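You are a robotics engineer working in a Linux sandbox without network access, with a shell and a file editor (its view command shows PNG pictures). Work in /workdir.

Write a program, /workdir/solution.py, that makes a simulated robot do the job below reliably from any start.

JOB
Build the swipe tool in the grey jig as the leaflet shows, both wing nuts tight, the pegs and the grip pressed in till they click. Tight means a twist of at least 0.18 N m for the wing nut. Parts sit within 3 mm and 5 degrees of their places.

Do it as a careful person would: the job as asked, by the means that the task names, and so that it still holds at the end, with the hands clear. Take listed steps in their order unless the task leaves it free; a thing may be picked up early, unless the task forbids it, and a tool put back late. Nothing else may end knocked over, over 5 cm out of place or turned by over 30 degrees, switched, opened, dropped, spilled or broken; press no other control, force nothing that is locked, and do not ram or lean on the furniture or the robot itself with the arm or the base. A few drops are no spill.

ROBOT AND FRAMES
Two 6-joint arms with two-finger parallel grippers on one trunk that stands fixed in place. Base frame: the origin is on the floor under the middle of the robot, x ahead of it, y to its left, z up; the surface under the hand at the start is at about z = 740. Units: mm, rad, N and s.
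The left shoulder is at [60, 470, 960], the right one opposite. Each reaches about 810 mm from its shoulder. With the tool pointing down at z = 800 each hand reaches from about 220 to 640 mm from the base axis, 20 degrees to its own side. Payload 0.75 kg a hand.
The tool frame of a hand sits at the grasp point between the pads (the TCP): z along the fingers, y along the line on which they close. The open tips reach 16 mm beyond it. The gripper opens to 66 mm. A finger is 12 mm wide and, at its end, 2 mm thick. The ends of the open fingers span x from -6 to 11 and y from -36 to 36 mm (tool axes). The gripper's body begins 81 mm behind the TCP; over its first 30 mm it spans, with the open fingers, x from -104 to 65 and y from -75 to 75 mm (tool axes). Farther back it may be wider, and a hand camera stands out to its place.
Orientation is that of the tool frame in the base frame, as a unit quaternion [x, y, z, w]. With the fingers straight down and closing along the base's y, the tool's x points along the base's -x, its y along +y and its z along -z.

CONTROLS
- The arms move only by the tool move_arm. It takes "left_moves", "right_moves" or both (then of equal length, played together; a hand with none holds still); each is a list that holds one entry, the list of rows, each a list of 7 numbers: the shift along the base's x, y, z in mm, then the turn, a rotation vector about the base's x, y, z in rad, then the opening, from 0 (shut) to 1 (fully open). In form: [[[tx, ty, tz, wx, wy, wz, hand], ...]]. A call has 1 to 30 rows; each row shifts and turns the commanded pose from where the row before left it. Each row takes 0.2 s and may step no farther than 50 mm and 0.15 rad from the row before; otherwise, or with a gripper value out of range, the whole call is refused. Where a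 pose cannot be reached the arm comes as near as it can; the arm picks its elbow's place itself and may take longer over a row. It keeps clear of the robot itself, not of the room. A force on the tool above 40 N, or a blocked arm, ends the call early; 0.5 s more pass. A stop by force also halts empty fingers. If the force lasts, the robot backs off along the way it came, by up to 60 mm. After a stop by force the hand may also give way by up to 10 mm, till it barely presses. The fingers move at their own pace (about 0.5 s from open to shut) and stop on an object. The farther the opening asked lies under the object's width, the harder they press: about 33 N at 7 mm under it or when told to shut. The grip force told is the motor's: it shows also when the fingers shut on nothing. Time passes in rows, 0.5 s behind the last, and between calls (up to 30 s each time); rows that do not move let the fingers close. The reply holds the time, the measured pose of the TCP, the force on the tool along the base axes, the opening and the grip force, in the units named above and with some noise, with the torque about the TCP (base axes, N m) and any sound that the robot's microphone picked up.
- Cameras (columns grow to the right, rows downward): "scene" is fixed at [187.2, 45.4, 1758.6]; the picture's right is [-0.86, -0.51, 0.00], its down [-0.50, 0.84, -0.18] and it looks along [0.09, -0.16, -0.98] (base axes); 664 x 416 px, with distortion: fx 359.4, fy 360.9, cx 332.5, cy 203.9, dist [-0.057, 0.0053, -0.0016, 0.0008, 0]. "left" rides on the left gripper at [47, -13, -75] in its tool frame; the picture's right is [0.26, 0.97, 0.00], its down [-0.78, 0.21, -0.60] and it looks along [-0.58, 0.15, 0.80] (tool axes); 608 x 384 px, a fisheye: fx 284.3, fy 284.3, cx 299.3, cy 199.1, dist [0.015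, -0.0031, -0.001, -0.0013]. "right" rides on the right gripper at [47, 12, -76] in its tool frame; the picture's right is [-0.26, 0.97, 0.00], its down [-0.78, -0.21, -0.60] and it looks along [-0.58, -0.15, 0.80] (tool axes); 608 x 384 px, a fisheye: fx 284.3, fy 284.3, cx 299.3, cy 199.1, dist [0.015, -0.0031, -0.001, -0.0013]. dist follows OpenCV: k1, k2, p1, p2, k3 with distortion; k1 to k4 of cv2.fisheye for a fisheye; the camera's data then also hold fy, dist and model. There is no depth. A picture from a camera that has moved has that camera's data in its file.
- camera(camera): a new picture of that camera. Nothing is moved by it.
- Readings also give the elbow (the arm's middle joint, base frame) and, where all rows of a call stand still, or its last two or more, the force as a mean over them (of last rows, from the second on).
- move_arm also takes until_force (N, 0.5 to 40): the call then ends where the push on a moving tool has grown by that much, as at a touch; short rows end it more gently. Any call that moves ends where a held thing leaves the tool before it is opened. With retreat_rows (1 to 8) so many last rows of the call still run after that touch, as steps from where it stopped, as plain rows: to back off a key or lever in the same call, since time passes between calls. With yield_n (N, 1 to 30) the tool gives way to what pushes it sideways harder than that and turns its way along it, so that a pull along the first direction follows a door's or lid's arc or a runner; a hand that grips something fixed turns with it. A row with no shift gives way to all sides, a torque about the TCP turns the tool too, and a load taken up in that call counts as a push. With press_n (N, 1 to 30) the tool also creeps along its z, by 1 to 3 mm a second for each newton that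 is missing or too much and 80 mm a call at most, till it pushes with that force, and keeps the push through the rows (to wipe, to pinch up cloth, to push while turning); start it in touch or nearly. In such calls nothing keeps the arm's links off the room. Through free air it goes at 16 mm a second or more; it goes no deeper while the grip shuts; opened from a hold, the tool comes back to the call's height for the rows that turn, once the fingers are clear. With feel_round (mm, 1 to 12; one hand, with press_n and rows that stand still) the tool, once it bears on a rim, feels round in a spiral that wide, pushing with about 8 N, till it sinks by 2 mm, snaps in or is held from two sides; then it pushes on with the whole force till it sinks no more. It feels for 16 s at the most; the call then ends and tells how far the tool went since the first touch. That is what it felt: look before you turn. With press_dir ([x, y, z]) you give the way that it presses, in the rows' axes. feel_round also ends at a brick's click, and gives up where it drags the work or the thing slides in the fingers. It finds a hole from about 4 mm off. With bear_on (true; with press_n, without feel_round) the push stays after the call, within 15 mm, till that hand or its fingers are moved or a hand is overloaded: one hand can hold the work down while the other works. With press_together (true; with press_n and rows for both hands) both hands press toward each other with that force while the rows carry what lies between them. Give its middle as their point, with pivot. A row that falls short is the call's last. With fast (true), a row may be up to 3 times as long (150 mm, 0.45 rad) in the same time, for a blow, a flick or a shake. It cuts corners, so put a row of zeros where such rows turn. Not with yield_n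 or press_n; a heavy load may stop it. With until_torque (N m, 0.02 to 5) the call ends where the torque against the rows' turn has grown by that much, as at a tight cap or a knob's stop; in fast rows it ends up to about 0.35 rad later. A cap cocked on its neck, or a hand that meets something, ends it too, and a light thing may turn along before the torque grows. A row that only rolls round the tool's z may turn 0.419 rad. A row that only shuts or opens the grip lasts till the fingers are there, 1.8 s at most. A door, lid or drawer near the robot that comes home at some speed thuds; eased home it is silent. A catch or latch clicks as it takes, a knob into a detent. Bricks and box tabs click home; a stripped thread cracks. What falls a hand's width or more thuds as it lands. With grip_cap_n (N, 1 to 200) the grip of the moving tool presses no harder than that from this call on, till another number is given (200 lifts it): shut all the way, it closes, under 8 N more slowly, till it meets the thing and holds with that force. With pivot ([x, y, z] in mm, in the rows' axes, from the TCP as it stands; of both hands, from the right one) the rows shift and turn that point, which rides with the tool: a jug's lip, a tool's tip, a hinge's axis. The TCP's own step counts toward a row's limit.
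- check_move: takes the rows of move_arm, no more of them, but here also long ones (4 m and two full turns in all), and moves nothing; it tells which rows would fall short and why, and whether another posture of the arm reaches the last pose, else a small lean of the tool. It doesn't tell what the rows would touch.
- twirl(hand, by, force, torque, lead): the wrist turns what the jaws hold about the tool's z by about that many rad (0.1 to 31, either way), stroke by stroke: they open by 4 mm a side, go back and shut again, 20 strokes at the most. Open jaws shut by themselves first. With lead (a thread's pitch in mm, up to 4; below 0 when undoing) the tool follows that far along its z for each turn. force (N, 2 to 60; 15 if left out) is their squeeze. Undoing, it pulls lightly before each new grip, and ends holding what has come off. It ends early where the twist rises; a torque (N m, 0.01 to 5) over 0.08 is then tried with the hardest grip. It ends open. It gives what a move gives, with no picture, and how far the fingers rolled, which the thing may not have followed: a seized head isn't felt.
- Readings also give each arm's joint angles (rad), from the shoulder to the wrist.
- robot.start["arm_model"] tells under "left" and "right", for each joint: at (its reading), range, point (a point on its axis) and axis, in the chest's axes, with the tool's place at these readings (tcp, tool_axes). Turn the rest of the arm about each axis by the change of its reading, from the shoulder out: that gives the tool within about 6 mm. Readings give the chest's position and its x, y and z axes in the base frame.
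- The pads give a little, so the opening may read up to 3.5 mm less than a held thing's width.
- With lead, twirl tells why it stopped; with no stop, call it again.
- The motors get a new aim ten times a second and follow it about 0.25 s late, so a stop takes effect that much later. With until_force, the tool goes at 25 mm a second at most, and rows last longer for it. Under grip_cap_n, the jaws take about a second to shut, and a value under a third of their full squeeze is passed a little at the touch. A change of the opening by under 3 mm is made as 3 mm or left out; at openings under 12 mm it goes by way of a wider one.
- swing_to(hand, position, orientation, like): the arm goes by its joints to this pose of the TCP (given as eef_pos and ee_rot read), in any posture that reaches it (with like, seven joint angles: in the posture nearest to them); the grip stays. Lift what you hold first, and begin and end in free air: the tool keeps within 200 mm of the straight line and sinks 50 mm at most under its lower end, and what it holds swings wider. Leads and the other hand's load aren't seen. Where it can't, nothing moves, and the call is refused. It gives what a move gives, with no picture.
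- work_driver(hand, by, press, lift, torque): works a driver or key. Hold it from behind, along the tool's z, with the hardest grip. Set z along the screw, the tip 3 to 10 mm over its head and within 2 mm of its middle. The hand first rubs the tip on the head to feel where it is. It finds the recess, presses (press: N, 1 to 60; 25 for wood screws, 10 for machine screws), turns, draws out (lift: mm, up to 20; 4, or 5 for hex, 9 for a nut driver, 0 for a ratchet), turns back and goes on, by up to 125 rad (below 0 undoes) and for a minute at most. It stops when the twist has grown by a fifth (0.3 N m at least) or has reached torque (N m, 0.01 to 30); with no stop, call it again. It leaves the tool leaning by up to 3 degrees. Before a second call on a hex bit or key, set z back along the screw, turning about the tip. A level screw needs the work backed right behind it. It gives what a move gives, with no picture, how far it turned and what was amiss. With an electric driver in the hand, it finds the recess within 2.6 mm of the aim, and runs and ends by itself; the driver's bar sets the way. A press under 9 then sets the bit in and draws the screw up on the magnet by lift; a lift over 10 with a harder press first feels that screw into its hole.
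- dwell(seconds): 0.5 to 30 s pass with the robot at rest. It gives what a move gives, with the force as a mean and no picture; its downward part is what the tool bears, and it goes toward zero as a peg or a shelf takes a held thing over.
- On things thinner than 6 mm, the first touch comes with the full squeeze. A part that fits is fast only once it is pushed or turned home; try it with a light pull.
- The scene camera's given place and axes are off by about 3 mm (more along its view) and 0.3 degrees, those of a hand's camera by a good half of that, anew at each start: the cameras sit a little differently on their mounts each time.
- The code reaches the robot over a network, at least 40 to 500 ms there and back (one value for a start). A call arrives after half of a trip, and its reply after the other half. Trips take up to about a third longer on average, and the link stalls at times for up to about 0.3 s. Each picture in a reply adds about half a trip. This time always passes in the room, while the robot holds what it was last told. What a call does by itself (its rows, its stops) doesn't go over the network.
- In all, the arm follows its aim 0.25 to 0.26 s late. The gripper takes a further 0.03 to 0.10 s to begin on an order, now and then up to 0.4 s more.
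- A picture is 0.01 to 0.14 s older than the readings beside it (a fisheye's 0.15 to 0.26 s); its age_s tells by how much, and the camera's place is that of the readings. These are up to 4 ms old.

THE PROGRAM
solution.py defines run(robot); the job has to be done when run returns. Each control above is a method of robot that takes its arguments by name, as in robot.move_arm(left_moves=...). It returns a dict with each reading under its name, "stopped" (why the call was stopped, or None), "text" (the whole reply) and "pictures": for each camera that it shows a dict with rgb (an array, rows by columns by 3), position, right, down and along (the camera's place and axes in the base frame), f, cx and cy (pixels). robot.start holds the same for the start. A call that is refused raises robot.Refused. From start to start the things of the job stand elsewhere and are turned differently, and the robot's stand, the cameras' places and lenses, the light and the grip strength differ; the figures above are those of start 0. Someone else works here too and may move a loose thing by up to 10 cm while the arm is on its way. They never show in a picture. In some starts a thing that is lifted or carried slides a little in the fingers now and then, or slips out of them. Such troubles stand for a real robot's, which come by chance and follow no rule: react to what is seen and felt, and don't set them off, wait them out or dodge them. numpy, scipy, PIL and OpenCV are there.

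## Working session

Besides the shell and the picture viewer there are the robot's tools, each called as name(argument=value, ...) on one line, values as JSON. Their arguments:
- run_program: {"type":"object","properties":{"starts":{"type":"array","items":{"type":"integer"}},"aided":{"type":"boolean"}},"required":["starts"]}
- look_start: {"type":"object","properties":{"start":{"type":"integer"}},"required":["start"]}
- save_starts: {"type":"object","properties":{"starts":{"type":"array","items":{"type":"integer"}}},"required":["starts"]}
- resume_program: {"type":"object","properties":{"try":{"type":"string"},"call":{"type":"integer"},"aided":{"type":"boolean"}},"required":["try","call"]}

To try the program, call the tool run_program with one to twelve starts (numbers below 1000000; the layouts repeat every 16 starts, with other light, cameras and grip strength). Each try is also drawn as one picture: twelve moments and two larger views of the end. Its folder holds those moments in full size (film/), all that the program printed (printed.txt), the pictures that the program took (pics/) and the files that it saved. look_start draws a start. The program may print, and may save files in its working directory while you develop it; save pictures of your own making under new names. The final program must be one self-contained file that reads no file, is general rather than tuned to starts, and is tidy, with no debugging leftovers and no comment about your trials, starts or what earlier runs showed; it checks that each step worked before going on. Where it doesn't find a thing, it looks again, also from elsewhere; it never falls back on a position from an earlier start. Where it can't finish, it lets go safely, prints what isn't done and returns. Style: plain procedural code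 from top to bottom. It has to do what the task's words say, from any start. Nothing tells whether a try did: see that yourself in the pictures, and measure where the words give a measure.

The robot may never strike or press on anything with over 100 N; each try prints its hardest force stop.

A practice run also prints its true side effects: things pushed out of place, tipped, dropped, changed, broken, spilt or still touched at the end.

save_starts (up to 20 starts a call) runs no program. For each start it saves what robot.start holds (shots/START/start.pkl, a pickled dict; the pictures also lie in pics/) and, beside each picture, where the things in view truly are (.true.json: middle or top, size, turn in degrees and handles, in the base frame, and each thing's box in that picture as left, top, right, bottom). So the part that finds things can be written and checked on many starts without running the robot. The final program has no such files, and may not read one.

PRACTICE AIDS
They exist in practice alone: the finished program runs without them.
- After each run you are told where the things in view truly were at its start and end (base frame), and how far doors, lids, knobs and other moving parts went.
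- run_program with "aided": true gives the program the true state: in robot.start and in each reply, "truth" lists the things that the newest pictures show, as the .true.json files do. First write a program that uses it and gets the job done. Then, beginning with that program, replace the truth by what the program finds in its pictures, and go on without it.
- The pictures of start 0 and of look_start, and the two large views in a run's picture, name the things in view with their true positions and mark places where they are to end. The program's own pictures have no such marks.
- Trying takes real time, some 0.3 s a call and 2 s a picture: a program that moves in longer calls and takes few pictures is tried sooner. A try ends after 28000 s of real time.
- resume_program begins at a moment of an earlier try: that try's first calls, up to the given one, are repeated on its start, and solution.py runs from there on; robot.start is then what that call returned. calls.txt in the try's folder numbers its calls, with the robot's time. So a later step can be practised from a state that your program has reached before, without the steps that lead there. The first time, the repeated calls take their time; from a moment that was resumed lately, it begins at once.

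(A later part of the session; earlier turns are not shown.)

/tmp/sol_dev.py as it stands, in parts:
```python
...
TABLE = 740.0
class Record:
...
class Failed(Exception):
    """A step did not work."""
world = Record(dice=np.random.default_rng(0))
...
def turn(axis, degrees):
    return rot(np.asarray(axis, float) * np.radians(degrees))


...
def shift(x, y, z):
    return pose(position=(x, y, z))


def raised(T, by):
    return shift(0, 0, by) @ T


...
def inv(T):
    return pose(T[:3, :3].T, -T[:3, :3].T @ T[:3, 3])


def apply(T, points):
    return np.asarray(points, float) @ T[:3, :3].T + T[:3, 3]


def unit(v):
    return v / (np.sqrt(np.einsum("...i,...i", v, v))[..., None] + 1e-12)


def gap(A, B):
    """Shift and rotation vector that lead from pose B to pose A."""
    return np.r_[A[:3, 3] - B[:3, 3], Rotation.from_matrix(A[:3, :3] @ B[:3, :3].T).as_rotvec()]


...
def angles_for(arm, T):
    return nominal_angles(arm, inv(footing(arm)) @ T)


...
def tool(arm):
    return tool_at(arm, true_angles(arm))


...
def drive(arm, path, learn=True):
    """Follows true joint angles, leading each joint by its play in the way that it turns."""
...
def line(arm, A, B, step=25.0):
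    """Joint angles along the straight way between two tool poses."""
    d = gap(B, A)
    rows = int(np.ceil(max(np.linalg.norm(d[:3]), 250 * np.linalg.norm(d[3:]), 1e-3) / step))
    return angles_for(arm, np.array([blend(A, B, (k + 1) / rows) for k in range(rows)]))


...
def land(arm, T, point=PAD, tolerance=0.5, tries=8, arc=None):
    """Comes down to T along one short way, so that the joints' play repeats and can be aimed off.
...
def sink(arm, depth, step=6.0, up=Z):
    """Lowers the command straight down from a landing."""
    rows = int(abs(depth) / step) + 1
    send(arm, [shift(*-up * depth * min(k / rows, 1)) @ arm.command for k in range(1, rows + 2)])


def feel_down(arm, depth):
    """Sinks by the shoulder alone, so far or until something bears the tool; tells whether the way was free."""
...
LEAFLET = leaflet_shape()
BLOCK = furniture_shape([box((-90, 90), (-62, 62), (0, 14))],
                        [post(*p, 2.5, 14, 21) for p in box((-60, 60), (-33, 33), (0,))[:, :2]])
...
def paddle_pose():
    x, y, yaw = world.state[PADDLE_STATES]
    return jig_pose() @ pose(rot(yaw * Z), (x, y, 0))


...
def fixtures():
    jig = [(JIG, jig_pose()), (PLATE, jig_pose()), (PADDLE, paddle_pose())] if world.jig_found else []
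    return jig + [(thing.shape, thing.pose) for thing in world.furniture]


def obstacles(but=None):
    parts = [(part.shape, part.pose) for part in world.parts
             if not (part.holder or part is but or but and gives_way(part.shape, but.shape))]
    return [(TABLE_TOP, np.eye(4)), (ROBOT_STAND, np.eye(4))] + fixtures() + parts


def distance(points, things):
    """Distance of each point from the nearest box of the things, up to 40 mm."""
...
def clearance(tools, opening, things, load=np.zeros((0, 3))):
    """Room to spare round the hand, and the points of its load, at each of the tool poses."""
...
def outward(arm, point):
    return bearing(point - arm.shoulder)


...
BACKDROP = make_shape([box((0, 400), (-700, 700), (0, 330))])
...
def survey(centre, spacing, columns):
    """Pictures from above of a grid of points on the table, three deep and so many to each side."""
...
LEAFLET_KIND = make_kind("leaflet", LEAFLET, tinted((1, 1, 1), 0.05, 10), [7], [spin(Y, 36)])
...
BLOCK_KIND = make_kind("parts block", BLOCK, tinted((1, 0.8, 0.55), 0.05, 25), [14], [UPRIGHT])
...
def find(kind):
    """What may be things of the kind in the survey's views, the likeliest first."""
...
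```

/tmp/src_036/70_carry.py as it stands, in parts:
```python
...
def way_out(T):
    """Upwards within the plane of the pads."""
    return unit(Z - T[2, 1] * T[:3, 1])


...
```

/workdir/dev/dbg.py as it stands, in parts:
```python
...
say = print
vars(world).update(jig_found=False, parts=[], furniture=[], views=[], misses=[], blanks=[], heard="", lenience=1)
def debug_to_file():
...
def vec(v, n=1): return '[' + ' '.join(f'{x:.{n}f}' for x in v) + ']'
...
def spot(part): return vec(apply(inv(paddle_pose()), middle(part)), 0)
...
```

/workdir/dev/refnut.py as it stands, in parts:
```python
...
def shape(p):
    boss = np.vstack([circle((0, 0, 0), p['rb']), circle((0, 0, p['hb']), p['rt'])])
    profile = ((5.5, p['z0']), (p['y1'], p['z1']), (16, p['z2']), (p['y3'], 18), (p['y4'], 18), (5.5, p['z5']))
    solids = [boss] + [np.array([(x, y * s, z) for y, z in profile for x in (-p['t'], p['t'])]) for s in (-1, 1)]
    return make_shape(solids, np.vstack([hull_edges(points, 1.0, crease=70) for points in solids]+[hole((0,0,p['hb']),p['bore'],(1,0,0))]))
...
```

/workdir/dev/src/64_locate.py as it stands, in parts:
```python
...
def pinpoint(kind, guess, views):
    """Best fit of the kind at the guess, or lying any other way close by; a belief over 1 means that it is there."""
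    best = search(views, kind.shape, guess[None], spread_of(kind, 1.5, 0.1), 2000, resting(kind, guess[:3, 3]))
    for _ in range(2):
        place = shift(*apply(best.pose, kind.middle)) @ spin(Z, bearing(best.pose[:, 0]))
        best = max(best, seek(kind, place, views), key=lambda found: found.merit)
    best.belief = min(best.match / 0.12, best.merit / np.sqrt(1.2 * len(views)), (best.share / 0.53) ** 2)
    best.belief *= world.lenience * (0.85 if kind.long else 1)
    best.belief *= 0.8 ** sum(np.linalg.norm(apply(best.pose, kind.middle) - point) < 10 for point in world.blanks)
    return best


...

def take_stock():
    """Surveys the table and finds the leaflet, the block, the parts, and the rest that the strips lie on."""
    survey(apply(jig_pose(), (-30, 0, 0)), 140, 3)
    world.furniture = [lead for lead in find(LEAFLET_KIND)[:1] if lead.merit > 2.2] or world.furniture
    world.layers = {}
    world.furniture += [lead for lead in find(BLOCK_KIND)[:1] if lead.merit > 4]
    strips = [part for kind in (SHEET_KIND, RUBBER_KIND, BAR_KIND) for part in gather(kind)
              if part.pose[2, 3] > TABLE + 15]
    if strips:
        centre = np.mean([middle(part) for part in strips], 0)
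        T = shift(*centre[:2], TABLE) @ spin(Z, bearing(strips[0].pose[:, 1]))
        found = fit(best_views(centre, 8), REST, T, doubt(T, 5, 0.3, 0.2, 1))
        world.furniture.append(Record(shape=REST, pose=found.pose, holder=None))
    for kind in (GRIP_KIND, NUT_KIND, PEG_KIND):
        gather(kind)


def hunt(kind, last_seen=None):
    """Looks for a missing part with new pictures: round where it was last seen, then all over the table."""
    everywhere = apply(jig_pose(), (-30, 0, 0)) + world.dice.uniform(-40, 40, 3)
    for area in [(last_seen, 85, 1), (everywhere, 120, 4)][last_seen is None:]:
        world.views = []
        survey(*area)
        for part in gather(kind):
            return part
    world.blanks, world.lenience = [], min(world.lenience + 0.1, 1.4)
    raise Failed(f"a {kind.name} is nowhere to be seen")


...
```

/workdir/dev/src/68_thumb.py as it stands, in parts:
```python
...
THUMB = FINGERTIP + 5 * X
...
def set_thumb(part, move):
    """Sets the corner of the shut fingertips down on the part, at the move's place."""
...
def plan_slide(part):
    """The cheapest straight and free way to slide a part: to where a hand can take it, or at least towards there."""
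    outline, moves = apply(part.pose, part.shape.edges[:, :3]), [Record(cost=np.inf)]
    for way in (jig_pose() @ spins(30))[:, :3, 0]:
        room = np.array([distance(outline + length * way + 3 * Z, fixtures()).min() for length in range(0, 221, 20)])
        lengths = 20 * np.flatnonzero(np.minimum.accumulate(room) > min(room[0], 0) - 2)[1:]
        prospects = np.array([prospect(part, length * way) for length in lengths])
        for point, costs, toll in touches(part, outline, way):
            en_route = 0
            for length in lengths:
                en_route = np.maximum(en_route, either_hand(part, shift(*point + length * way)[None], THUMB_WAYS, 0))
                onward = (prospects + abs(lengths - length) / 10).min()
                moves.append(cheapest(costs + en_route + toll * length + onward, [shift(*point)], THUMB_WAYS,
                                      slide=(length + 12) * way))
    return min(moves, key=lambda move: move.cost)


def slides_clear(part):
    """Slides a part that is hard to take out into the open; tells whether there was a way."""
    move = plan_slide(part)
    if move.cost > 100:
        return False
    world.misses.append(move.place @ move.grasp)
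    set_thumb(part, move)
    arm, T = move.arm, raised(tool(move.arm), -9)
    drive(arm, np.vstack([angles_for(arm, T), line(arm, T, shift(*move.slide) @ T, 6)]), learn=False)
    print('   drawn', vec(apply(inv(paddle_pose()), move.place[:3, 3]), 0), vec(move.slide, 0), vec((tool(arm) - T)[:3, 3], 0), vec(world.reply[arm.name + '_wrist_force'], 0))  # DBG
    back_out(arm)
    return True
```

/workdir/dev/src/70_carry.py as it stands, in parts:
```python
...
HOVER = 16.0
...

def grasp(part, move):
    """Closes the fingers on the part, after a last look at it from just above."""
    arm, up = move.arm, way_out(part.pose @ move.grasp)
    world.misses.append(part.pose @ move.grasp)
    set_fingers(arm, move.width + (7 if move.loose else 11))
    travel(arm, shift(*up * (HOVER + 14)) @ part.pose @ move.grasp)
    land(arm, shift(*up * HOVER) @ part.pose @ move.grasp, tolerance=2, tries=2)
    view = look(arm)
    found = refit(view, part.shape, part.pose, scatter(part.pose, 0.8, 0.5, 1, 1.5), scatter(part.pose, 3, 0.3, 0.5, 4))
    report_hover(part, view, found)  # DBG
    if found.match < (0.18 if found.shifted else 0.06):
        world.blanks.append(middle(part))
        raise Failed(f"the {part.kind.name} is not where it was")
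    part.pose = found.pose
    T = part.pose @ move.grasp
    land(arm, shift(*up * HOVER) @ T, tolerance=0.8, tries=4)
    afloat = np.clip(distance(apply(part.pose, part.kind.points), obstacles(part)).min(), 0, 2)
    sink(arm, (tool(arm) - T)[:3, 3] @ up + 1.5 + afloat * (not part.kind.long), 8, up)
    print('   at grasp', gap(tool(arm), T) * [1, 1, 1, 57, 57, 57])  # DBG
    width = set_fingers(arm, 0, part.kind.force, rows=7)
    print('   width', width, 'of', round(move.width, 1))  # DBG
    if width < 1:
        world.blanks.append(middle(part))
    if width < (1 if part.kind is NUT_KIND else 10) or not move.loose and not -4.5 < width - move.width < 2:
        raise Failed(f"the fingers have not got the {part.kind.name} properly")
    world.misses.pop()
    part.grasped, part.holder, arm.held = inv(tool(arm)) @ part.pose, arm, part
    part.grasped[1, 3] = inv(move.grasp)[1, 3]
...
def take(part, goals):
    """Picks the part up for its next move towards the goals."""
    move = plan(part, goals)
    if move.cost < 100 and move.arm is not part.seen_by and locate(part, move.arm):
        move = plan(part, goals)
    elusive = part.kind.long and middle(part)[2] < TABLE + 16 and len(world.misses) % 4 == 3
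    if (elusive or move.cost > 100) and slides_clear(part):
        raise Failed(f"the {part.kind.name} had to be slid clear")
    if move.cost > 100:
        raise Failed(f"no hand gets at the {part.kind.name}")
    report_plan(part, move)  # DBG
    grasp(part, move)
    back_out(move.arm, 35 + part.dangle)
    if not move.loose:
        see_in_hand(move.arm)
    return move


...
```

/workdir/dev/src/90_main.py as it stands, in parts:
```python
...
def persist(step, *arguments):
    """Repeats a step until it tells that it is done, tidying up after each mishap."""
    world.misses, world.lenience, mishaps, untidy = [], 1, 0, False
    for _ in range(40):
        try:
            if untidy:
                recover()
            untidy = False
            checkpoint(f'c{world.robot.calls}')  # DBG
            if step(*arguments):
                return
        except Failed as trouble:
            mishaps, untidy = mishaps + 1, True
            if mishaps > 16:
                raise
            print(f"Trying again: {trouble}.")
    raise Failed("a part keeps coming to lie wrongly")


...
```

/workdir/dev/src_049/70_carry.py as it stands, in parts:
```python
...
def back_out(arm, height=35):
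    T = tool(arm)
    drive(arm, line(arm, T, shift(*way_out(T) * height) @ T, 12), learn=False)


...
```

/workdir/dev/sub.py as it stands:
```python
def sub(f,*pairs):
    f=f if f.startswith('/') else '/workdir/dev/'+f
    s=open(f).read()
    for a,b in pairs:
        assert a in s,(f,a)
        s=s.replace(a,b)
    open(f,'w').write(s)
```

run_program(starts=[201,193,202,196], aided=true)

```text
start 201: the program ran to its end; ended at 3123 s after 1390 calls; force stops 0; side effects: none; picture: runs/056_start201/film.png
truly, at the start (base frame, mm): swipe sheet middle [388.0, 251.0, 761.0], turned 3.0 degrees; rubber strip middle [391.0, 191.0, 761.0], turned 3.0 degrees; clamp bar middle [393.0, 138.0, 763.0], turned 3.0 degrees; wing nut middle [475.0, -157.0, 746.0], turned -177.0 degrees; wing nut middle [396.0, -367.0, 747.0], turned 82.0 degrees; guide peg middle [358.0, -301.0, 747.0], turned -68.0 degrees; guide peg middle [302.0, -217.0, 747.0], turned -67.0 degrees; teal grip middle [647.0, -258.0, 751.0], turned 5.0 degrees; strip rest middle [390.0, 201.0, 750.0], turned -87.0 degrees; parts block middle [437.0, -228.0, 750.0], turned -94.0 degrees; swipe paddle middle [428.0, -25.0, 768.0], turned -90.0 degrees; leaflet middle [655.0, 94.0, 873.0], turned -85.0 degrees
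truly, at the end (base frame, mm): swipe sheet middle [511.0, -26.0, 762.0], turned -90.0 degrees; rubber strip middle [494.0, -25.0, 764.0], turned 90.0 degrees; clamp bar middle [559.0, -4.0, 743.0], turned -92.0 degrees; wing nut middle [475.0, -157.0, 746.0], turned -177.0 degrees; wing nut middle [396.0, -367.0, 747.0], turned 82.0 degrees; guide peg middle [358.0, -301.0, 747.0], turned -68.0 degrees; guide peg middle [302.0, -217.0, 747.0], turned -67.0 degrees; teal grip middle [660.0, -314.0, 751.0], turned 6.0 degrees; parts block middle [437.0, -228.0, 750.0], turned -94.0 degrees; swipe paddle middle [427.0, -25.0, 768.0], turned -90.0 degrees; strip rest middle [390.0, 201.0, 750.0], turned -87.0 degrees; leaflet middle [673.0, 100.0, 873.0], turned -82.0 degrees
Traceback (most recent call last):
  File "solution.py", line 2341, in hunt
    try: return real_hunt(*a)
                ~~~~~~~~~^^^^
  File "solution.py", line 1625, in hunt
    raise Failed(f"a {kind.name} is nowhere to be seen")
<run_path>.Failed: a clamp bar is nowhere to be seen

During handling of the above exception, another exception occurred:

Traceback (most recent call last):
  File "solution.py", line 2319, in run
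    try: f(robot)
         ~^^^^^^^
  File "solution.py", line 2358, in run
    persist(fill, seat); checkpoint(f's{k}')
    ~~~~~~~^^^^^^^^^^^^
  File "solution.py", line 2243, in persist
    if step(*arguments):
       ~~~~^^^^^^^^^^^^
  File "solution.py", line 2209, in fill
    part = confirm(min(loose, key=lambda part: np.linalg.norm(middle(part) - target))) if loose else hunt(seat.kind)
                                                                                                     ~~~~^^^^^^^^^^^
  File "solution.py", line 2344, in hunt
    if len(LOST) > 1: raise RuntimeError('lost')
                      ^^^^^^^^^^^^^^^^^^^^^^^^^^
RuntimeError: lost

start 193: the program ran to its end; ended at 1216 s after 539 calls; force stops 0; side effects: none; picture: runs/056_start193/film.png
truly, at the start (base frame, mm): swipe sheet middle [386.0, 344.0, 761.0], turned 4.0 degrees; rubber strip middle [390.0, 284.0, 761.0], turned 4.0 degrees; clamp bar middle [393.0, 231.0, 763.0], turned 4.0 degrees; wing nut middle [588.0, -126.0, 747.0], turned 88.0 degrees; wing nut middle [334.0, -65.0, 761.0], turned -140.0 degrees; guide peg middle [470.0, -172.0, 747.0], turned -7.0 degrees; guide peg middle [444.0, -266.0, 747.0], turned 3.0 degrees; teal grip middle [574.0, -204.0, 751.0], turned 112.0 degrees; parts block middle [368.0, -133.0, 750.0], turned -106.0 degrees; swipe paddle middle [428.0, 75.0, 768.0], turned -90.0 degrees; strip rest middle [389.0, 294.0, 750.0], turned -86.0 degrees; leaflet middle [696.0, 192.0, 873.0], turned -91.0 degrees
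truly, at the end (base frame, mm): swipe sheet middle [510.0, 76.0, 762.0], turned -90.0 degrees; rubber strip middle [494.0, 75.0, 764.0], turned 90.0 degrees; clamp bar middle [494.0, 76.0, 769.0], turned 90.0 degrees; wing nut middle [588.0, -128.0, 746.0], turned 88.0 degrees; wing nut middle [334.0, -65.0, 761.0], turned -140.0 degrees; guide peg middle [470.0, -172.0, 747.0], turned -7.0 degrees; guide peg middle [444.0, -266.0, 747.0], turned 3.0 degrees; teal grip middle [574.0, -204.0, 751.0], turned 112.0 degrees; teal t-shirt middle [453.0, -570.0, 770.0], its own corners (two of the hem, then the upper outer ends) [[376.0, -549.0, 742.0], [442.0, -599.0, 745.0], [441.0, -656.0, 741.0], [398.0, -481.0, 741.0]], the middle of its top edge [552.0, -595.0, 749.0], 17% lying open; strip rest middle [389.0, 294.0, 750.0], turned -86.0 degrees; parts block middle [368.0, -133.0, 750.0], turned -106.0 degrees
end 1203.1 calls 534 views 176 cpu 158

start 202: the program ran to its end; ended at 1919 s after 846 calls; force stops 0; side effects: none; picture: runs/056_start202/film.png
truly, at the start (base frame, mm): swipe sheet middle [449.0, 306.0, 761.0], turned 13.0 degrees; rubber strip middle [463.0, 248.0, 761.0], turned 13.0 degrees; clamp bar middle [475.0, 197.0, 763.0], turned 13.0 degrees; wing nut middle [489.0, -275.0, 747.0], turned -20.0 degrees; wing nut middle [424.0, -119.0, 749.0], turned 114.0 degrees; guide peg middle [523.0, -97.0, 747.0], turned -99.0 degrees; guide peg middle [605.0, -61.0, 747.0], turned -159.0 degrees; teal grip middle [332.0, -151.0, 751.0], turned -118.0 degrees; swipe paddle middle [478.0, 25.0, 768.0], turned -90.0 degrees; parts block middle [490.0, -190.0, 750.0], turned -90.0 degrees; strip rest middle [460.0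, 258.0, 750.0], turned -77.0 degrees
truly, at the end (base frame, mm): 
Traceback (most recent call last):
  File "solution.py", line 2341, in hunt
    try: return real_hunt(*a)
                ~~~~~~~~~^^^^
  File "solution.py", line 1625, in hunt
    raise Failed(f"a {kind.name} is nowhere to be seen")
<run_path>.Failed: a rubber strip is nowhere to be seen

During handling of the above exception, another exception occurred:

Traceback (most recent call last):
  File "solution.py", line 2319, in run
    try: f(robot)
         ~^^^^^^^
  File "solution.py", line 2358, in run
    persist(fill, seat); checkpoint(f's{k}')
    ~~~~~~~^^^^^^^^^^^^
  File "solution.py", line 2243, in persist
    if step(*arguments):
       ~~~~^^^^^^^^^^^^
  File "solution.py", line 2209, in fill
    part = confirm(min(loose, key=lambda part: np.linalg.norm(middle(part) - target))) if loose else hunt(seat.kind)
                                                                                                     ~~~~^^^^^^^^^^^
  File "solution.py", line 2344, in hunt
    if len(LOST) > 1: raise RuntimeError('lost')
                      ^^^^^^^^^^^^^^^^^^^^^^^^^^
RuntimeError: lost

start 196: the program ran to its end; ended at 2236 s after 1037 calls; force stops 1, the hardest at 40 N; side effects: none; picture: runs/056_start196/film.png
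truly, at the start (base frame, mm): swipe sheet middle [473.0, 213.0, 761.0], turned -11.0 degrees; rubber strip middle [461.0, 154.0, 761.0], turned -11.0 degrees; clamp bar middle [451.0, 102.0, 763.0], turned -11.0 degrees; wing nut middle [596.0, -378.0, 747.0], turned 159.0 degrees; wing nut middle [349.0, -184.0, 747.0], turned 88.0 degrees; guide peg middle [617.0, -266.0, 747.0], turned -73.0 degrees; guide peg middle [627.0, -308.0, 747.0], turned -156.0 degrees; teal grip middle [339.0, -362.0, 751.0], turned 162.0 degrees; swipe paddle middle [478.0, -75.0, 768.0], turned -90.0 degrees; strip rest middle [463.0, 164.0, 750.0], turned -101.0 degrees; parts block middle [490.0, -290.0, 750.0], turned -90.0 degrees
truly, at the end (base frame, mm): swipe sheet middle [569.0, 130.0, 741.0], turned -93.0 degrees; rubber strip middle [436.0, 150.0, 761.0], turned 3.0 degrees; clamp bar middle [439.0, 98.0, 763.0], turned 3.0 degrees; wing nut middle [596.0, -378.0, 747.0], turned 159.0 degrees; wing nut middle [349.0, -184.0, 747.0], turned 88.0 degrees; guide peg middle [617.0, -266.0, 747.0], turned -73.0 degrees; guide peg middle [627.0, -308.0, 747.0], turned -156.0 degrees; teal grip middle [339.0, -362.0, 751.0], turned 162.0 degrees; parts block middle [490.0, -290.0, 750.0], turned -90.0 degrees; teal t-shirt middle [503.0, -720.0, 770.0], its own corners (two of the hem, then the upper outer ends) [[426.0, -699.0, 742.0], [492.0, -749.0, 745.0], [491.0, -806.0, 741.0], [448.0, -631.0, 741.0]], the middle of its top edge [602.0, -745.0, 749.0], 17% lying open; strip rest middle [434.0, 160.0, 750.0], turned -87.0 degrees
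GIVEN UP sheet the sheet had to be slid clear
```

```bash
cd /workdir; for r in runs/056_start{201,196}; do echo $r; grep -E "DROP|thumb|drawn|== (sheet|rubber|clamp)|Trying|plan|width|at grasp" $r/debug.txt | grep -v "test drop\|slid clear" | cut -c1-110 | tr '\n' '|' | sed 's/|#\([0-9]*\) v\([0-9]*\) ==/\n#\1 v\2 ==/g; s/|#[0-9]* v[0-9]*//g; s/  */ /g'; echo; done
```

```text
runs/056_start201
#149 v70 == sheet [-107 276 -0] loose plan l cost 1.5 lean 35>35 at [16 1 2] final| at grasp [-0.29 -1.68 -1.61 -0.13 -0.05 -0.26]| width 55.5 of 56.0|DROP sheet [-0.5 -14.0 0.0]
#220 v96 == sheet [50 -6 -12] loose plan r cost 38.5 loose lean 20>26 at [14 -54 8] stage [-90 0 1]| at grasp [-0.17 0.41 2.16 0.03 0.13 -0.15]| width 0.0 of 52.3|Trying again: the fingers have not got the sheet properly.
#240 v100 == sheet [65 -4 -14] loose thumb r cost 31.1 lean 35 q2 0.83| drawn [71 -39 -11] [1 -112 0] [0 -108 3] [10 8 -8]
#278 v107 == sheet [63 -11 -12] loose thumb r cost 22.3 lean 35 q2 0.97| drawn [63 -47 -12] [1 -112 0] [2 -106 9] [11 5 -4]
#313 v114 == sheet [63 -8 -12] loose thumb l cost 16.2 lean 40 q2 1.07| drawn [63 71 -13] [1 -92 0] [18 -78 8] [-15 20 8]
#350 v121 == sheet [63 -13 -12] loose thumb r cost 30.0 lean 35 q2 0.68| drawn [63 -49 -12] [1 -112 0] [-1 -99 9] [10 10 -2]
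#390 v128 == sheet [62 11 -14] loose thumb r cost 33.1 lean 25 q2 0.67| drawn [62 -25 -14] [1 -92 0] [-4 -76 9] [13 11 -3]
#426 v135 == sheet [62 14 -14] loose thumb l cost 33.5 lean 30 q2 0.56| drawn [62 50 -14] [-16 28 0] [-15 21 9] [17 -18 -4]
#465 v142 == sheet [62 26 -15] loose thumb l cost 33.5 lean 35 q2 0.64| drawn [62 62 -15] [-16 28 0] [-15 21 9] [14 -17 -4]
#505 v149 == sheet [62 29 -13] loose thumb l cost 32.6 lean 30 q2 0.77| drawn [62 65 -13] [-26 45 0] [-19 39 13] [18 -12 -5]
#548 v156 == sheet [62 24 -15] loose thumb r cost 35.2 lean 45 q2 0.79| drawn [62 -12 -15] [1 -132 0] [-0 -120 9] [12 7 -5]
#587 v163 == sheet [62 31 -15] loose thumb l cost 34.9 lean 40 q2 0.59| drawn [62 67 -15] [-16 28 0] [-13 23 11] [14 -17 -5]
#648 v180 == sheet [84 -216 -19] loose thumb r cost 13.7 lean 10 q2 1.10| drawn [84 -298 -18] [-0 32 0] [7 6 9] [-21 -12 18]
#679 v184 == sheet [82 -200 -20] loose plan r cost 10.9 lean 25>25 at [16 -2 6] final| at grasp [-0.06 0.43 -0.4 0.12 -0.09 0.04]| width 55.4 of 56.0
#716 v192 == sheet [15 -0 1] engaged h 5.4 
#723 v195 == rubber strip [-104 216 0] loose plan l cost 1.2 lean 30>30 at [0 -0 2] final| at grasp [-0.99 0.66 -1.66 0.02 0.05 0.05]| width 19.2 of 20.0|DROP rubber strip [8.2 -0.3 0.0]
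#807 v227 == rubber strip [53 -1 -20] loose plan r cost 39.5 loose lean 20>20 at [0 -53 6] stage [-89 1 2]| at grasp [ 2.3 0.12 5.56 0.5 -0.37 -0.29]| width 0.0 of 18.2|Trying again: the fingers have not got the rubber strip properly.
#835 v234 == rubber strip [54 -0 -20] loose plan r cost 34.4 loose lean 20>20 at [0 -53 6] stage [-90 0 2]| at grasp [ 2. 0.64 2.89 0.26 -0.69 0.05]| width 0.0 of 18.2|Trying again: the fingers have not got the rubber strip properly.
#860 v241 == rubber strip [56 1 -20] loose plan r cost 38.3 loose lean 30>30 at [0 54 7] stage [-90 0 2]| at grasp [ 0.47 -0.3 0.71 -0.2 0.03 -0.18]| width 19.1 of 18.2
#888 v245 == rubber strip [-88 -0 2] loose plan r cost 6.9 lean 20>20 at [0 -2 6] final| at grasp [-0.78 -0.55 -1.41 0.12 0.02 0.11]| width 27.3 of 20.0|Trying again: the fingers have not got the rubber strip properly.
#906 v249 == rubber strip [-88 0 2] loose plan r cost 7.0 lean 25>25 at [-0 -2 6] final| at grasp [-0.24 -1.01 -1.91 -0.03 -0.12 0.04]| width 27.4 of 20.0|Trying again: the fingers have not got the rubber strip properly.
#924 v253 == rubber strip [-88 -0 2] loose plan r cost 8.2 lean 20>20 at [0 28 6] final| at grasp [-0.53 -0.33 -1.86 0.03 0.23 -0.15]| width 27.3 of 20.0|Trying again: the fingers have not got the rubber strip properly.
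#942 v257 == rubber strip [-88 -0 2] loose plan r cost 8.3 lean 25>25 at [-0 28 6] final| at grasp [-1.03 0.36 -2.23 0.23 -0.13 -0.12]| width 27.3 of 20.0|Trying again: the fingers have not got the rubber strip properly.
#960 v261 == rubber strip [-88 0 2] loose plan r cost 8.5 lean 45>45 at [0 -5 7] final| at grasp [-0.35 -0.63 -1.9 0.2 0.01 0. ]| width 27.4 of 20.0|Trying again: the fingers have not got the rubber strip properly.
#979 v265 == rubber strip [-88 0 2] loose plan r cost 8.6 lean 25>25 at [0 24 6] final| at grasp [ 0.12 -0.42 -2.06 0.13 -0.03 -0.12]| width 27.3 of 20.0|Trying again: the fingers have not got the rubber strip properly.
#999 v269 == rubber strip [-88 0 2] loose plan r cost 8.6 lean 30>30 at [-0 -23 7] final| at grasp [-1.05 -0.88 -2.23 -0.14 0.31 -0.21]| width 27.3 of 20.0|Trying again: the fingers have not got the rubber strip properly.
#1017 v273 == rubber strip [-88 0 1] loose plan r cost 9.1 lean 50>50 at [-0 6 7] final| at grasp [-1.4 -1.43 -1.83 -0.1 0.05 0.03]| width 27.4 of 20.0|Trying again: the fingers have not got the rubber strip properly.
#1035 v277 == rubber strip [-88 0 1] loose plan r cost 9.9 lean 45>45 at [0 31 7] final| at grasp [-0.01 -1.18 -2.82 0.03 0.39 -0.14]| width 27.3 of 20.0|Trying again: the fingers have not got the rubber strip properly.
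#1054 v281 == rubber strip [-88 0 1] loose plan r cost 10.3 lean 50>50 at [-0 32 7] final| at grasp [-0.7 -0.64 -2.39 -0.2 0.17 0.08]| width 27.3 of 20.0|Trying again: the fingers have not got the rubber strip properly.
#1073 v285 == rubber strip [-87 2 1] loose plan r cost 10.9 lean 10>10 at [-0 27 5] final| at grasp [-0.1 0.04 -0.33 0.09 -0.23 0.24]| width 19.3 of 20.0
#1114 v293 == rubber strip [-1 -0 4] engaged h 2.3 
#1121 v296 == clamp bar [-101 163 2] loose plan l cost 1.2 lean 30>30 at [-0 -1 2] final| at grasp [-0.29 0.11 -0.41 -0.09 0.35 -0.15]| width 20.9 of 22.0|DROP clamp bar [8.0 16.3 0.0]|Trying again: a clamp bar is nowhere to be seen.|
runs/056_start196
#188 v88 == sheet [-72 288 1] loose plan l cost 5.7 lean 40>40 at [16 1 2] stage [-90 -0 1]| at grasp [ 0.49 0.06 -1.11 0.34 0.27 0.05]| width 55.4 of 56.0
#215 v93 == sheet [-89 -1 1] loose plan r cost 1.6 lean 25>25 at [16 -0 1] final| at grasp [-1.55 1.1 -1.98 0.16 0.34 0.22]| width 55.4 of 56.0|DROP sheet [2.8 14.8 0.0]
#263 v110 == sheet [55 22 -13] loose thumb r cost 27.2 lean 35 q2 0.99| drawn [55 -57 -18] [2 112 0] [18 92 10] [-14 -12 9]
#321 v126 == sheet [60 117 -14] loose thumb r cost 21.5 lean 40 q2 0.66| drawn [60 37 -18] [0 32 0] [-0 30 6] [-20 -14 8]
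#348 v130 == sheet [67 132 -20] loose thumb l cost 28.6 lean 35 q2 0.65| drawn [68 168 -20] [2 132 0] [2 124 9] [14 -6 -3]
#406 v146 == sheet [68 251 -20] loose thumb l cost 12.7 lean 25 q2 0.48| drawn [111 251 -18] [-52 1 0] [-45 4 9] [19 -7 -3]
#465 v162 == sheet [35 250 -20] loose plan l cost 16.1 lean 31>30 at [16 3 7] stage [-89 -0 1]| at grasp [ 0.21 0.04 0.17 0.11 -0.11 0.11]| width 55.4 of 56.0|Trying again: stopped in row 3 (left hand): the held thing left the tool.
#522 v178 == sheet [39 249 -20] loose plan l cost 15.2 lean 30>30 at [16 3 7] stage [-89 -1 1]| at grasp [ 0.46 0.31 -0.37 0.15 -0.16 -0.02]| width 55.4 of 56.0|Trying again: stopped in row 4 (left hand): the held thing left the tool.
#579 v194 == sheet [41 250 -19] loose plan l cost 14.8 lean 30>30 at [16 3 7] stage [-89 -0 1]| at grasp [-0.01 0.44 0.02 -0.12 0.24 0.03]| width 55.4 of 56.0|Trying again: stopped in row 18 (left hand): the held thing left the tool.
#640 v211 == sheet [76 201 -20] loose thumb l cost 19.1 lean 40 q2 0.57| drawn [99 161 -18] [-113 202 0] [-110 202 7] [5 -2 -4]
#691 v227 == sheet [-32 322 -20] loose plan l cost 17.2 lean 40>40 at [16 17 7] stage [-89 -0 1]| at grasp [-0.03 1.44 0.64 0.32 0. -0.16]| width 55.4 of 56.0
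#724 v232 == sheet [-87 -1 1] loose plan r cost 1.6 lean 25>25 at [16 -0 1] final| at grasp [ 0.16 0.55 -0.71 0.32 0.04 0.3 ]| width 55.4 of 56.0|Trying again: stopped in row 7 (right hand): the held thing left the tool.
#775 v250 == sheet [58 -2 -13] loose thumb r cost 26.9 lean 25 q2 0.94|Trying again: stopped in row 18 (right hand): the force on the tool passed its limit at 40 N (the readings are
#825 v265 == sheet [63 88 -14] loose thumb r cost 27.2 lean 30 q2 0.63| drawn [63 9 -18] [0 32 0] [-0 29 9] [-25 -21 9]
#855 v269 == sheet [64 104 -20] loose thumb r cost 27.5 lean 35 q2 0.68| drawn [64 25 -18] [0 32 0] [9 21 9] [-16 -15 10]
#887 v273 == sheet [65 112 -20] loose thumb l cost 28.3 lean 35 q2 0.55| drawn [64 148 -20] [2 112 0] [3 105 9] [12 -9 -4]
#943 v289 == sheet [68 208 -20] loose plan l cost 18.9 lean 30>30 at [16 29 7] stage [-89 -1 1]| at grasp [-0.79 0.07 -0.15 -0.09 0.17 0.09]|Trying again: stopped in row 7 (left hand): the held thing left the tool.
#962 v293 == sheet [91 203 -19] loose thumb l cost 17.6 lean 40 q2 0.53| drawn [135 203 -18] [-72 1 0] [-65 4 9] [14 -9 -5]
#1015 v308 == sheet [38 205 -20] loose thumb l cost 13.6 lean 25 q2 0.54| drawn [81 205 -18] [-32 0 0] [-23 5 9] [19 -11 -3]|
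```

```bash
cd /workdir; for r in runs/056_start{193,202}; do echo $r; grep -E "DROP|thumb|drawn|== (sheet|rubber|clamp)|Trying|plan|width|at grasp" $r/debug.txt | grep -v "test drop\|slid clear" | cut -c1-110 | tr '\n' '|' | sed 's/|#\([0-9]*\) v\([0-9]*\) ==/\n#\1 v\2 ==/g; s/|#[0-9]* v[0-9]*//g; s/  */ /g'; echo; done; grep "locate clamp" runs/056_start201/debug.txt | tail -22 | cut -c1-150; grep "locate rubber" runs/056_start202/debug.txt | tail -16 | cut -c1-150
```

```text
runs/056_start193
#152 v70 == sheet [-109 269 -0] loose plan l cost 0.9 lean 10>10 at [16 -0 1] final| at grasp [-0.16 -0.12 -1.6 0.12 -0.06 -0.18]| width 55.5 of 56.0|DROP sheet [-0.4 -19.6 0.0]
#203 v87 == sheet [55 -10 -13] loose thumb l cost 19.7 lean 25 q2 1.12| drawn [55 69 -18] [1 -132 0] [13 -123 9] [-14 15 9]
#262 v103 == sheet [63 -121 -20] loose plan r cost 15.5 lean 35>35 at [16 -4 7] stage [-90 0 1]| at grasp [-0.43 0.5 0.24 -0.29 -0.04 -0.01]| width 55.5 of 56.0
#294 v108 == sheet [-89 2 1] loose plan l cost 0.8 lean 15>15 at [16 -0 1] final| at grasp [-0.58 0.47 -0.44 0.16 -0.16 -0.03]| width 55.5 of 56.0
#331 v116 == sheet [16 1 1] engaged h 4.4 
#337 v119 == rubber strip [-105 209 0] loose plan l cost 0.6 lean 10>10 at [-0 -0 1] final| at grasp [-0.27 -0.8 -1.6 -0.17 -0.22 0.16]| width 19.4 of 20.0|DROP rubber strip [15.5 -9.0 0.0]
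#386 v136 == rubber strip [18 -9 3] loose plan l cost 2.7 lean 28>25 at [-0 0 1] final| at grasp [ 2.16 -0.92 4.19 -0.9 0.11 0.18]| width 19.4 of 20.0
#426 v144 == rubber strip [-1 1 4] engaged h 2.4 
#432 v147 == clamp bar [-101 156 2] loose plan l cost 0.6 lean 10>10 at [-0 -0 1] final| at grasp [-0.62 0.45 -1.47 -0.31 0.01 -0.05]| width 20.9 of 22.0|DROP clamp bar [10.0 5.1 0.0]
#487 v167 == clamp bar [75 9 -18] loose plan l cost 6.6 lean 20>20 at [0 1 6] final| at grasp [ 0.27 0.02 1.48 -0.25 -0.03 -0.02]| width 20.9 of 22.0
#534 v175 == clamp bar [-0 0 7] engaged h 4.6 |
runs/056_start202
#140 v66 plan r cost 2.8 lean 25>25 at [0 0 14] final| at grasp [ 0.41 -0.16 -0.14 -0.16 -0.36 -0.18]| width 12.5 of 14
#169 v71 == sheet [-96 282 0] loose plan l cost 2.9 lean 40>40 at [16 13 2] final| at grasp [-0.9 0.27 -1.83 -0.06 0.32 -0.04]| width 55.4 of 56.0|DROP sheet [-0.4 -18.7 0.0]
#224 v88 == sheet [43 -26 -7] loose plan l cost 11.3 lean 41>45 at [16 39 2] final| at grasp [ 2.45 -1.51 4.5 -0.25 -0.55 -0.01]| width 55.7 of 56.0
#268 v99 == sheet [16 -1 0] engaged h 4.6 
#274 v102 == rubber strip [-82 223 1] loose plan l cost 1.5 lean 35>35 at [0 -0 2] final| at grasp [-0.48 0.42 -1.78 0.17 0.28 0.32]| width 19.2 of 20.0|DROP rubber strip [10.4 -0.9 0.0]
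#447 v176 == rubber strip [-14 -7 11] loose plan l cost 26.3 loose lean 30>30 at [4 -3 4] stage [-90 -0 9]|Trying again: the rubber strip is not where it was.
#494 v195 == rubber strip [49 -7 -13] loose thumb r cost 21.9 lean 35 q2 0.68| drawn [49 -86 -19] [0 32 0] [10 16 9] [-15 -18 12]
#522 v199 == rubber strip [49 -2 -13] loose thumb l cost 22.4 lean 40 q2 0.81| drawn [49 34 -6] [1 92 0] [-2 85 2] [14 -8 -7]
#553 v203 == rubber strip [49 -2 -13] loose thumb l cost 22.8 lean 30 q2 0.57| drawn [49 34 -6] [1 92 0] [-1 83 2] [15 -12 -6]
#589 v207 == rubber strip [49 -2 -14] loose thumb r cost 23.2 lean 40 q2 0.66| drawn [49 -38 -6] [-1 -92 0] [-3 -88 2] [14 8 -7]|Trying again: a rubber strip is nowhere to be seen.|
#105 v49 locate clamp bar l [-102 163 2] n 3 belief 2.37 (0.33 8.4 0.91) moved [0 0 -0] tilt 0 true[-1 -0 0] tilt 0
#1121 v296 locate clamp bar l [-101 163 2] n 3 belief 2.56 (0.36 8.7 0.94) moved [-0 0 0] tilt 0 true[-1 -0 0] tilt 0
#1146 v301 locate clamp bar r [7 16 1] n 3 belief 0.60 (0.08 1.4 0.57) moved [-28 8 -4] tilt 2 true[84 -3 -16] tilt 180
#1172 v313 locate clamp bar l [-82 126 16] n 3 belief 0.85 (0.12 3.1 0.56) moved [19 -7 2] tilt 8 true[128 -97 -35] tilt 180
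#1178 v316 locate clamp bar l [-82 126 16] n 6 belief 0.78 (0.11 3.9 0.58) moved [34 -6 -17] tilt 60 true[113 -97 -17] tilt 180
#1184 v319 locate clamp bar l [-92 126 11] n 3 belief 0.84 (0.12 3.2 0.53) moved [26 -6 5] tilt 8 true[131 -97 -35] tilt 180
#1190 v322 locate clamp bar l [-92 126 11] n 6 belief 0.57 (0.08 2.8 0.45) moved [44 -11 2] tilt 22 true[113 -92 -31] tilt 180
#1197 v325 locate clamp bar r [-77 -123 -16] n 3 belief 0.70 (0.10 2.4 0.59) moved [-1 1 6] tilt 10 true[141 145 -8] tilt 180
#1259 v355 locate clamp bar r [55 6 6] n 3 belief 0.97 (0.14 3.4 0.66) moved [-1 -4 2] tilt 45 true[10 20 -26] tilt 180
#1265 v358 locate clamp bar r [55 6 6] n 6 belief 0.95 (0.13 4.7 0.65) moved [-1 -4 2] tilt 45 true[10 20 -26] tilt 180
#1271 v361 locate clamp bar r [56 7 5] n 3 belief 0.98 (0.14 3.4 0.62) moved [-1 -10 3] tilt 44 true[10 25 -26] tilt 180
#1277 v364 locate clamp bar r [56 7 5] n 6 belief 0.94 (0.13 4.7 0.65) moved [-1 -6 3] tilt 44 true[10 21 -26] tilt 180
#1283 v367 locate clamp bar r [-90 -128 -12] n 3 belief 0.87 (0.12 2.9 0.63) moved [5 8 -3] tilt 36 true[147 144 -3] tilt 180
#1289 v370 locate clamp bar r [-90 -128 -12] n 6 belief 0.70 (0.10 3.3 0.57) moved [3 7 -0] tilt 31 true[150 145 -6] tilt 180
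#1295 v373 locate clamp bar r [-87 -129 -1] n 3 belief 0.93 (0.13 2.8 0.66) moved [20 -6 0] tilt 71 true[129 158 -17] tilt 180
#1301 v376 locate clamp bar r [-87 -129 -1] n 6 belief 0.60 (0.08 3.0 0.62) moved [18 -1 0] tilt 21 true[131 153 -17] tilt 180
#1366 v406 locate clamp bar r [-65 -126 -11] n 3 belief 0.71 (0.09 1.8 0.61) moved [-13 -3 1] tilt 28 true[140 152 -8] tilt 180
#1372 v409 locate clamp bar r [-64 -126 -10] n 3 belief 0.63 (0.08 1.6 0.61) moved [-20 -3 1] tilt 29 true[146 151 -9] tilt 180
#1378 v412 locate clamp bar r [-114 -127 -11] n 3 belief 0.88 (0.11 2.8 0.61) moved [25 5 -2] tilt 35 true[152 145 -6] tilt 180
#1384 v415 locate clamp bar r [-114 -127 -11] n 6 belief 0.82 (0.10 3.5 0.61) moved [39 5 -2] tilt 35 true[138 145 -5] tilt 180
#1390 v418 locate clamp bar r [-70 -129 -12] n 3 belief 0.59 (0.08 1.7 0.57) moved [19 -2 4] tilt 28 true[114 153 -9] tilt 180
#617 v211 locate rubber strip l [49 -2 -14] n 3 belief 1.05 (0.21 4.1 0.59) moved [9 -8 -9] tilt 50 
#623 v214 locate rubber strip l [49 -2 -14] n 6 belief 0.92 (0.16 3.8 0.55) moved [0 -2 -11] tilt 51 
#651 v226 locate rubber strip l [-18 19 1] n 3 belief 0.70 (0.12 2.6 0.58) moved [-3 -23 10] tilt 21 
#658 v229 locate rubber strip l [-16 23 -1] n 3 belief 0.74 (0.13 2.7 0.58) moved [-5 -23 12] tilt 20 
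#664 v232 locate rubber strip l [-77 22 6] n 3 belief 1.20 (0.21 4.2 0.63) moved [-6 -2 2] tilt 56 
#670 v235 locate rubber strip l [-77 22 6] n 6 belief 0.93 (0.18 5.1 0.55) moved [-7 -2 2] tilt 56 
#676 v238 locate rubber strip l [-26 79 -0] n 3 belief 0.42 (0.10 2.1 0.37) moved [-1 0 2] tilt 3 
#738 v268 locate rubber strip l [-253 129 4] n 3 belief 0.22 (0.12 2.7 0.27) moved [-11 -11 -2] tilt 59 
#744 v271 locate rubber strip l [102 419 -4] n 3 belief 0.37 (0.10 2.0 0.35) moved [11 47 -10] tilt 18 
#750 v274 locate rubber strip l [-171 398 3] n 3 belief 0.38 (0.06 1.2 0.36) moved [9 12 14] tilt 34 
#756 v277 locate rubber strip l [-172 397 -0] n 3 belief 0.24 (0.05 0.9 0.28) moved [8 -14 10] tilt 11 
#822 v307 locate rubber strip l [-18 25 1] n 3 belief 0.96 (0.12 2.6 0.54) moved [-3 -43 12] tilt 35 
#828 v310 locate rubber strip l [-18 25 1] n 6 belief 0.64 (0.14 4.1 0.44) moved [-2 -41 11] tilt 37 
#834 v313 locate rubber strip l [76 427 -9] n 3 belief 0.07 (0.09 1.8 0.15) moved [-3 30 -1] tilt 43 
#840 v316 locate rubber strip l [-253 106 1] n 3 belief 0.35 (0.10 2.1 0.32) moved [-15 -12 9] tilt 14 
#846 v319 locate rubber strip l [-166 416 3] n 3 belief 0.26 (0.04 0.9 0.28) moved [4 0 12] tilt 50 
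```

```bash
cd /workdir/dev; cat > /tmp/e6.py <<'E'
from sub import sub
s=open('src/68_thumb.py').read()
s=s[:s.index('def slides_clear')]+'''def slide_clear(part, move):
    """Slides a part that is hard to take out into the open, steering against the drag on the fingertips."""
    world.misses.append(move.place @ move.grasp)
    set_thumb(part, move)
    arm, start, legs = move.arm, tool(move.arm), int(np.linalg.norm(move.slide) / 18) + 1
    fix = Z * (4 * unit(move.slide) @ turn(Z, outward(arm, start[:3, 3]))[:, 0] - 6)  # pushed away, the tips dig in
    aim = shift(*fix) @ start
    for leg in range(1, legs + 2):
        goal, before = shift(*move.slide * min(leg / legs, 1)) @ start, aim
        aim = shift(*fix) @ goal
        drive(arm, np.vstack([angles_for(arm, before), line(arm, before, aim, 6)]), learn=False)
        fix[:2] = np.clip(fix + 0.6 * (apply(goal, THUMB) - apply(tool(arm), THUMB)), -12, 12)[:2]
        print('      leg', vec(apply(tool(arm), THUMB) - apply(goal, THUMB), 0), vec(world.reply[arm.name + '_wrist_force'], 0))  # DBG
    print('   drawn', vec(apply(inv(paddle_pose()), move.place[:3, 3]), 0), vec(move.slide, 0), vec((tool(arm) - start)[:3, 3], 0), vec(world.reply[arm.name + '_wrist_force'], 0))  # DBG
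    back_out(arm)
'''
open('src/68_thumb.py','w').write(s)
sub('src/68_thumb.py',('''    outline, moves = apply(part.pose, part.shape.edges[:, :3]), [Record(cost=np.inf)]
''','''    outline, moves = apply(part.pose, part.shape.edges[:, :3]), [Record(cost=np.inf)]
    swept = np.c_[outline[:, :2], outline[:, 2].clip(TABLE + 2)]
'''),('distance(outline + length * way + 3 * Z, fixtures())','distance(swept + length * way, fixtures())'),('min(room[0], 0) - 2)','min(room[0], 0) - 1.3)'))
sub('src/70_carry.py',('''    if (elusive or move.cost > 100) and slides_clear(part):
        raise Failed(f"the {part.kind.name} had to be slid clear")
''','''    if elusive or move.cost > (28 if part.kind.long else 100):
        slide = plan_slide(part)
        if slide.cost < min(move.cost + 20 * elusive, 100):
            slide_clear(part, slide)
            raise Failed(f"the {part.kind.name} had to be slid clear")
'''),
('''def grasp(part, move):''','''def come_down(arm, part, move):
    """Lowers the open fingers round the part. They feel for what it lies on, unless that is so narrow that they
    would pass it and close on it."""
    T, things = part.pose @ move.grasp, obstacles(part)
    up, afloat = way_out(T), np.clip(distance(apply(part.pose, part.kind.points), things).min(), 0, 2)
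    shut, opened = clearance(np.array([raised(T, -2.5)] * 2), [move.width, arm.opening], things)
    if part.kind.long and shut < -0.5 and opened > 0:
        sink(arm, (tool(arm) - T)[:3, 3] @ up - 3, 8, up)
        feel_down(arm, (tool(arm) - T)[2, 3] - 0.6)
    else:
        sink(arm, (tool(arm) - T)[:3, 3] @ up + 1.5 + afloat * (not part.kind.long), 8, up)


def grasp(part, move):'''),
('''    T = part.pose @ move.grasp
    land(arm, shift(*up * HOVER) @ T, tolerance=0.8, tries=4)
    afloat = np.clip(distance(apply(part.pose, part.kind.points), obstacles(part)).min(), 0, 2)
    sink(arm, (tool(arm) - T)[:3, 3] @ up + 1.5 + afloat * (not part.kind.long), 8, up)
    print('   at grasp', gap(tool(arm), T) * [1, 1, 1, 57, 57, 57])  # DBG
''','''    land(arm, shift(*up * HOVER) @ part.pose @ move.grasp, tolerance=0.8, tries=4)
    come_down(arm, part, move)
    print('   at grasp', gap(tool(arm), part.pose @ move.grasp) * [1, 1, 1, 57, 57, 57])  # DBG
'''))
sub('src/64_locate.py',('world.lenience * (0.85 if kind.long else 1)','0.85 if kind.long else 1 + 0.1 * min(world.vain_hunts, 4)'),
('world.blanks, world.lenience = [], min(world.lenience + 0.1, 1.4)','world.blanks, world.vain_hunts = [], world.vain_hunts + 1'),
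('''def take_stock():''','''def find_furniture():
    """Renews the places of the leaflet and of the block, where the survey shows them."""
    for kind, least, outdated in ((LEAFLET_KIND, 2.2, (LEAFLET, BACKDROP)), (BLOCK_KIND, 4, (BLOCK,))):
        for lead in find(kind)[:1]:
            if lead.merit > least:
                world.furniture = [thing for thing in world.furniture if thing.shape not in outdated] + [lead]
                world.layers = {}
            print('furniture', kind.name, spot(lead), round(lead.merit, 1))  # DBG


def take_stock():'''),
('''    world.furniture = [lead for lead in find(LEAFLET_KIND)[:1] if lead.merit > 2.2] or world.furniture
    world.layers = {}
    world.furniture += [lead for lead in find(BLOCK_KIND)[:1] if lead.merit > 4]
''','''    find_furniture()
'''),
('''        survey(*area)
''','''        survey(*area)
        if world.vain_hunts and area[0] is everywhere:
            find_furniture()
'''))
sub('src/90_main.py',('world.misses, world.lenience, mishaps, untidy = [], 1, 0, False','world.misses, world.vain_hunts, mishaps, untidy = [], 0, 0, False'),('range(40)','range(50)'),('mishaps > 16','mishaps > 25 or world.vain_hunts > 8'),('lenience=1)','vain_hunts=0)'))
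sub('dbg.py',('lenience=1)','vain_hunts=0)'))
E
PYTHONPATH=. python3 /tmp/e6.py; grep -h "plan . cost" ../runs/04[6-9]*/debug.txt ../runs/050*/debug.txt -B1 | grep -A1 -E "== (sheet|rubber|clamp|grip)" | grep -o "cost [0-9.]*" | awk '{print $2}' | sort -n | tail -12 | tr '\n' ' '; ls ../runs/056_start201/cp* ../runs/056_start202/cp* | xargs -n1 basename | tr '\n' ' '; python3 show.py 056_start202 "193,194,195,209,210,211" 1; cp /tmp/m.png /tmp/m1.png; python3 show.py 056_start201 "94,95,96" 1; python3 -c "
import cv2,numpy as np
cv2.imwrite('/tmp/m.png',np.vstack([cv2.imread('/tmp/m1.png'),cv2.imread('/tmp/m.png')]))"
```

```text
6.6 7.1 7.8 8.1 8.9 9.7 9.7 10.6 11.6 13.3 18.9 27.0 cp_c1010.pkl cp_c1028.pkl cp_c1047.pkl cp_c1066.pkl cp_c1106.pkl cp_c1114.pkl cp_c1139.pkl cp_c1304.pkl cp_c142.pkl cp_c167.pkl cp_c233.pkl cp_c265.pkl cp_c300.pkl cp_c337.pkl cp_c377.pkl cp_c413.pkl cp_c452.pkl cp_c492.pkl cp_c535.pkl cp_c574.pkl cp_c611.pkl cp_c672.pkl cp_c709.pkl cp_c716.pkl cp_c741.pkl cp_c822.pkl cp_c847.pkl cp_c881.pkl cp_c899.pkl cp_c917.pkl cp_c935.pkl cp_c953.pkl cp_c972.pkl cp_c992.pkl cp_s0.pkl cp_s1.pkl cp_stock.pkl cp_c134.pkl cp_c161.pkl cp_c188.pkl cp_c262.pkl cp_c268.pkl cp_c296.pkl cp_c455.pkl cp_c515.pkl cp_c546.pkl cp_c582.pkl cp_c610.pkl cp_c759.pkl cp_s0.pkl cp_stock.pkl 
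```

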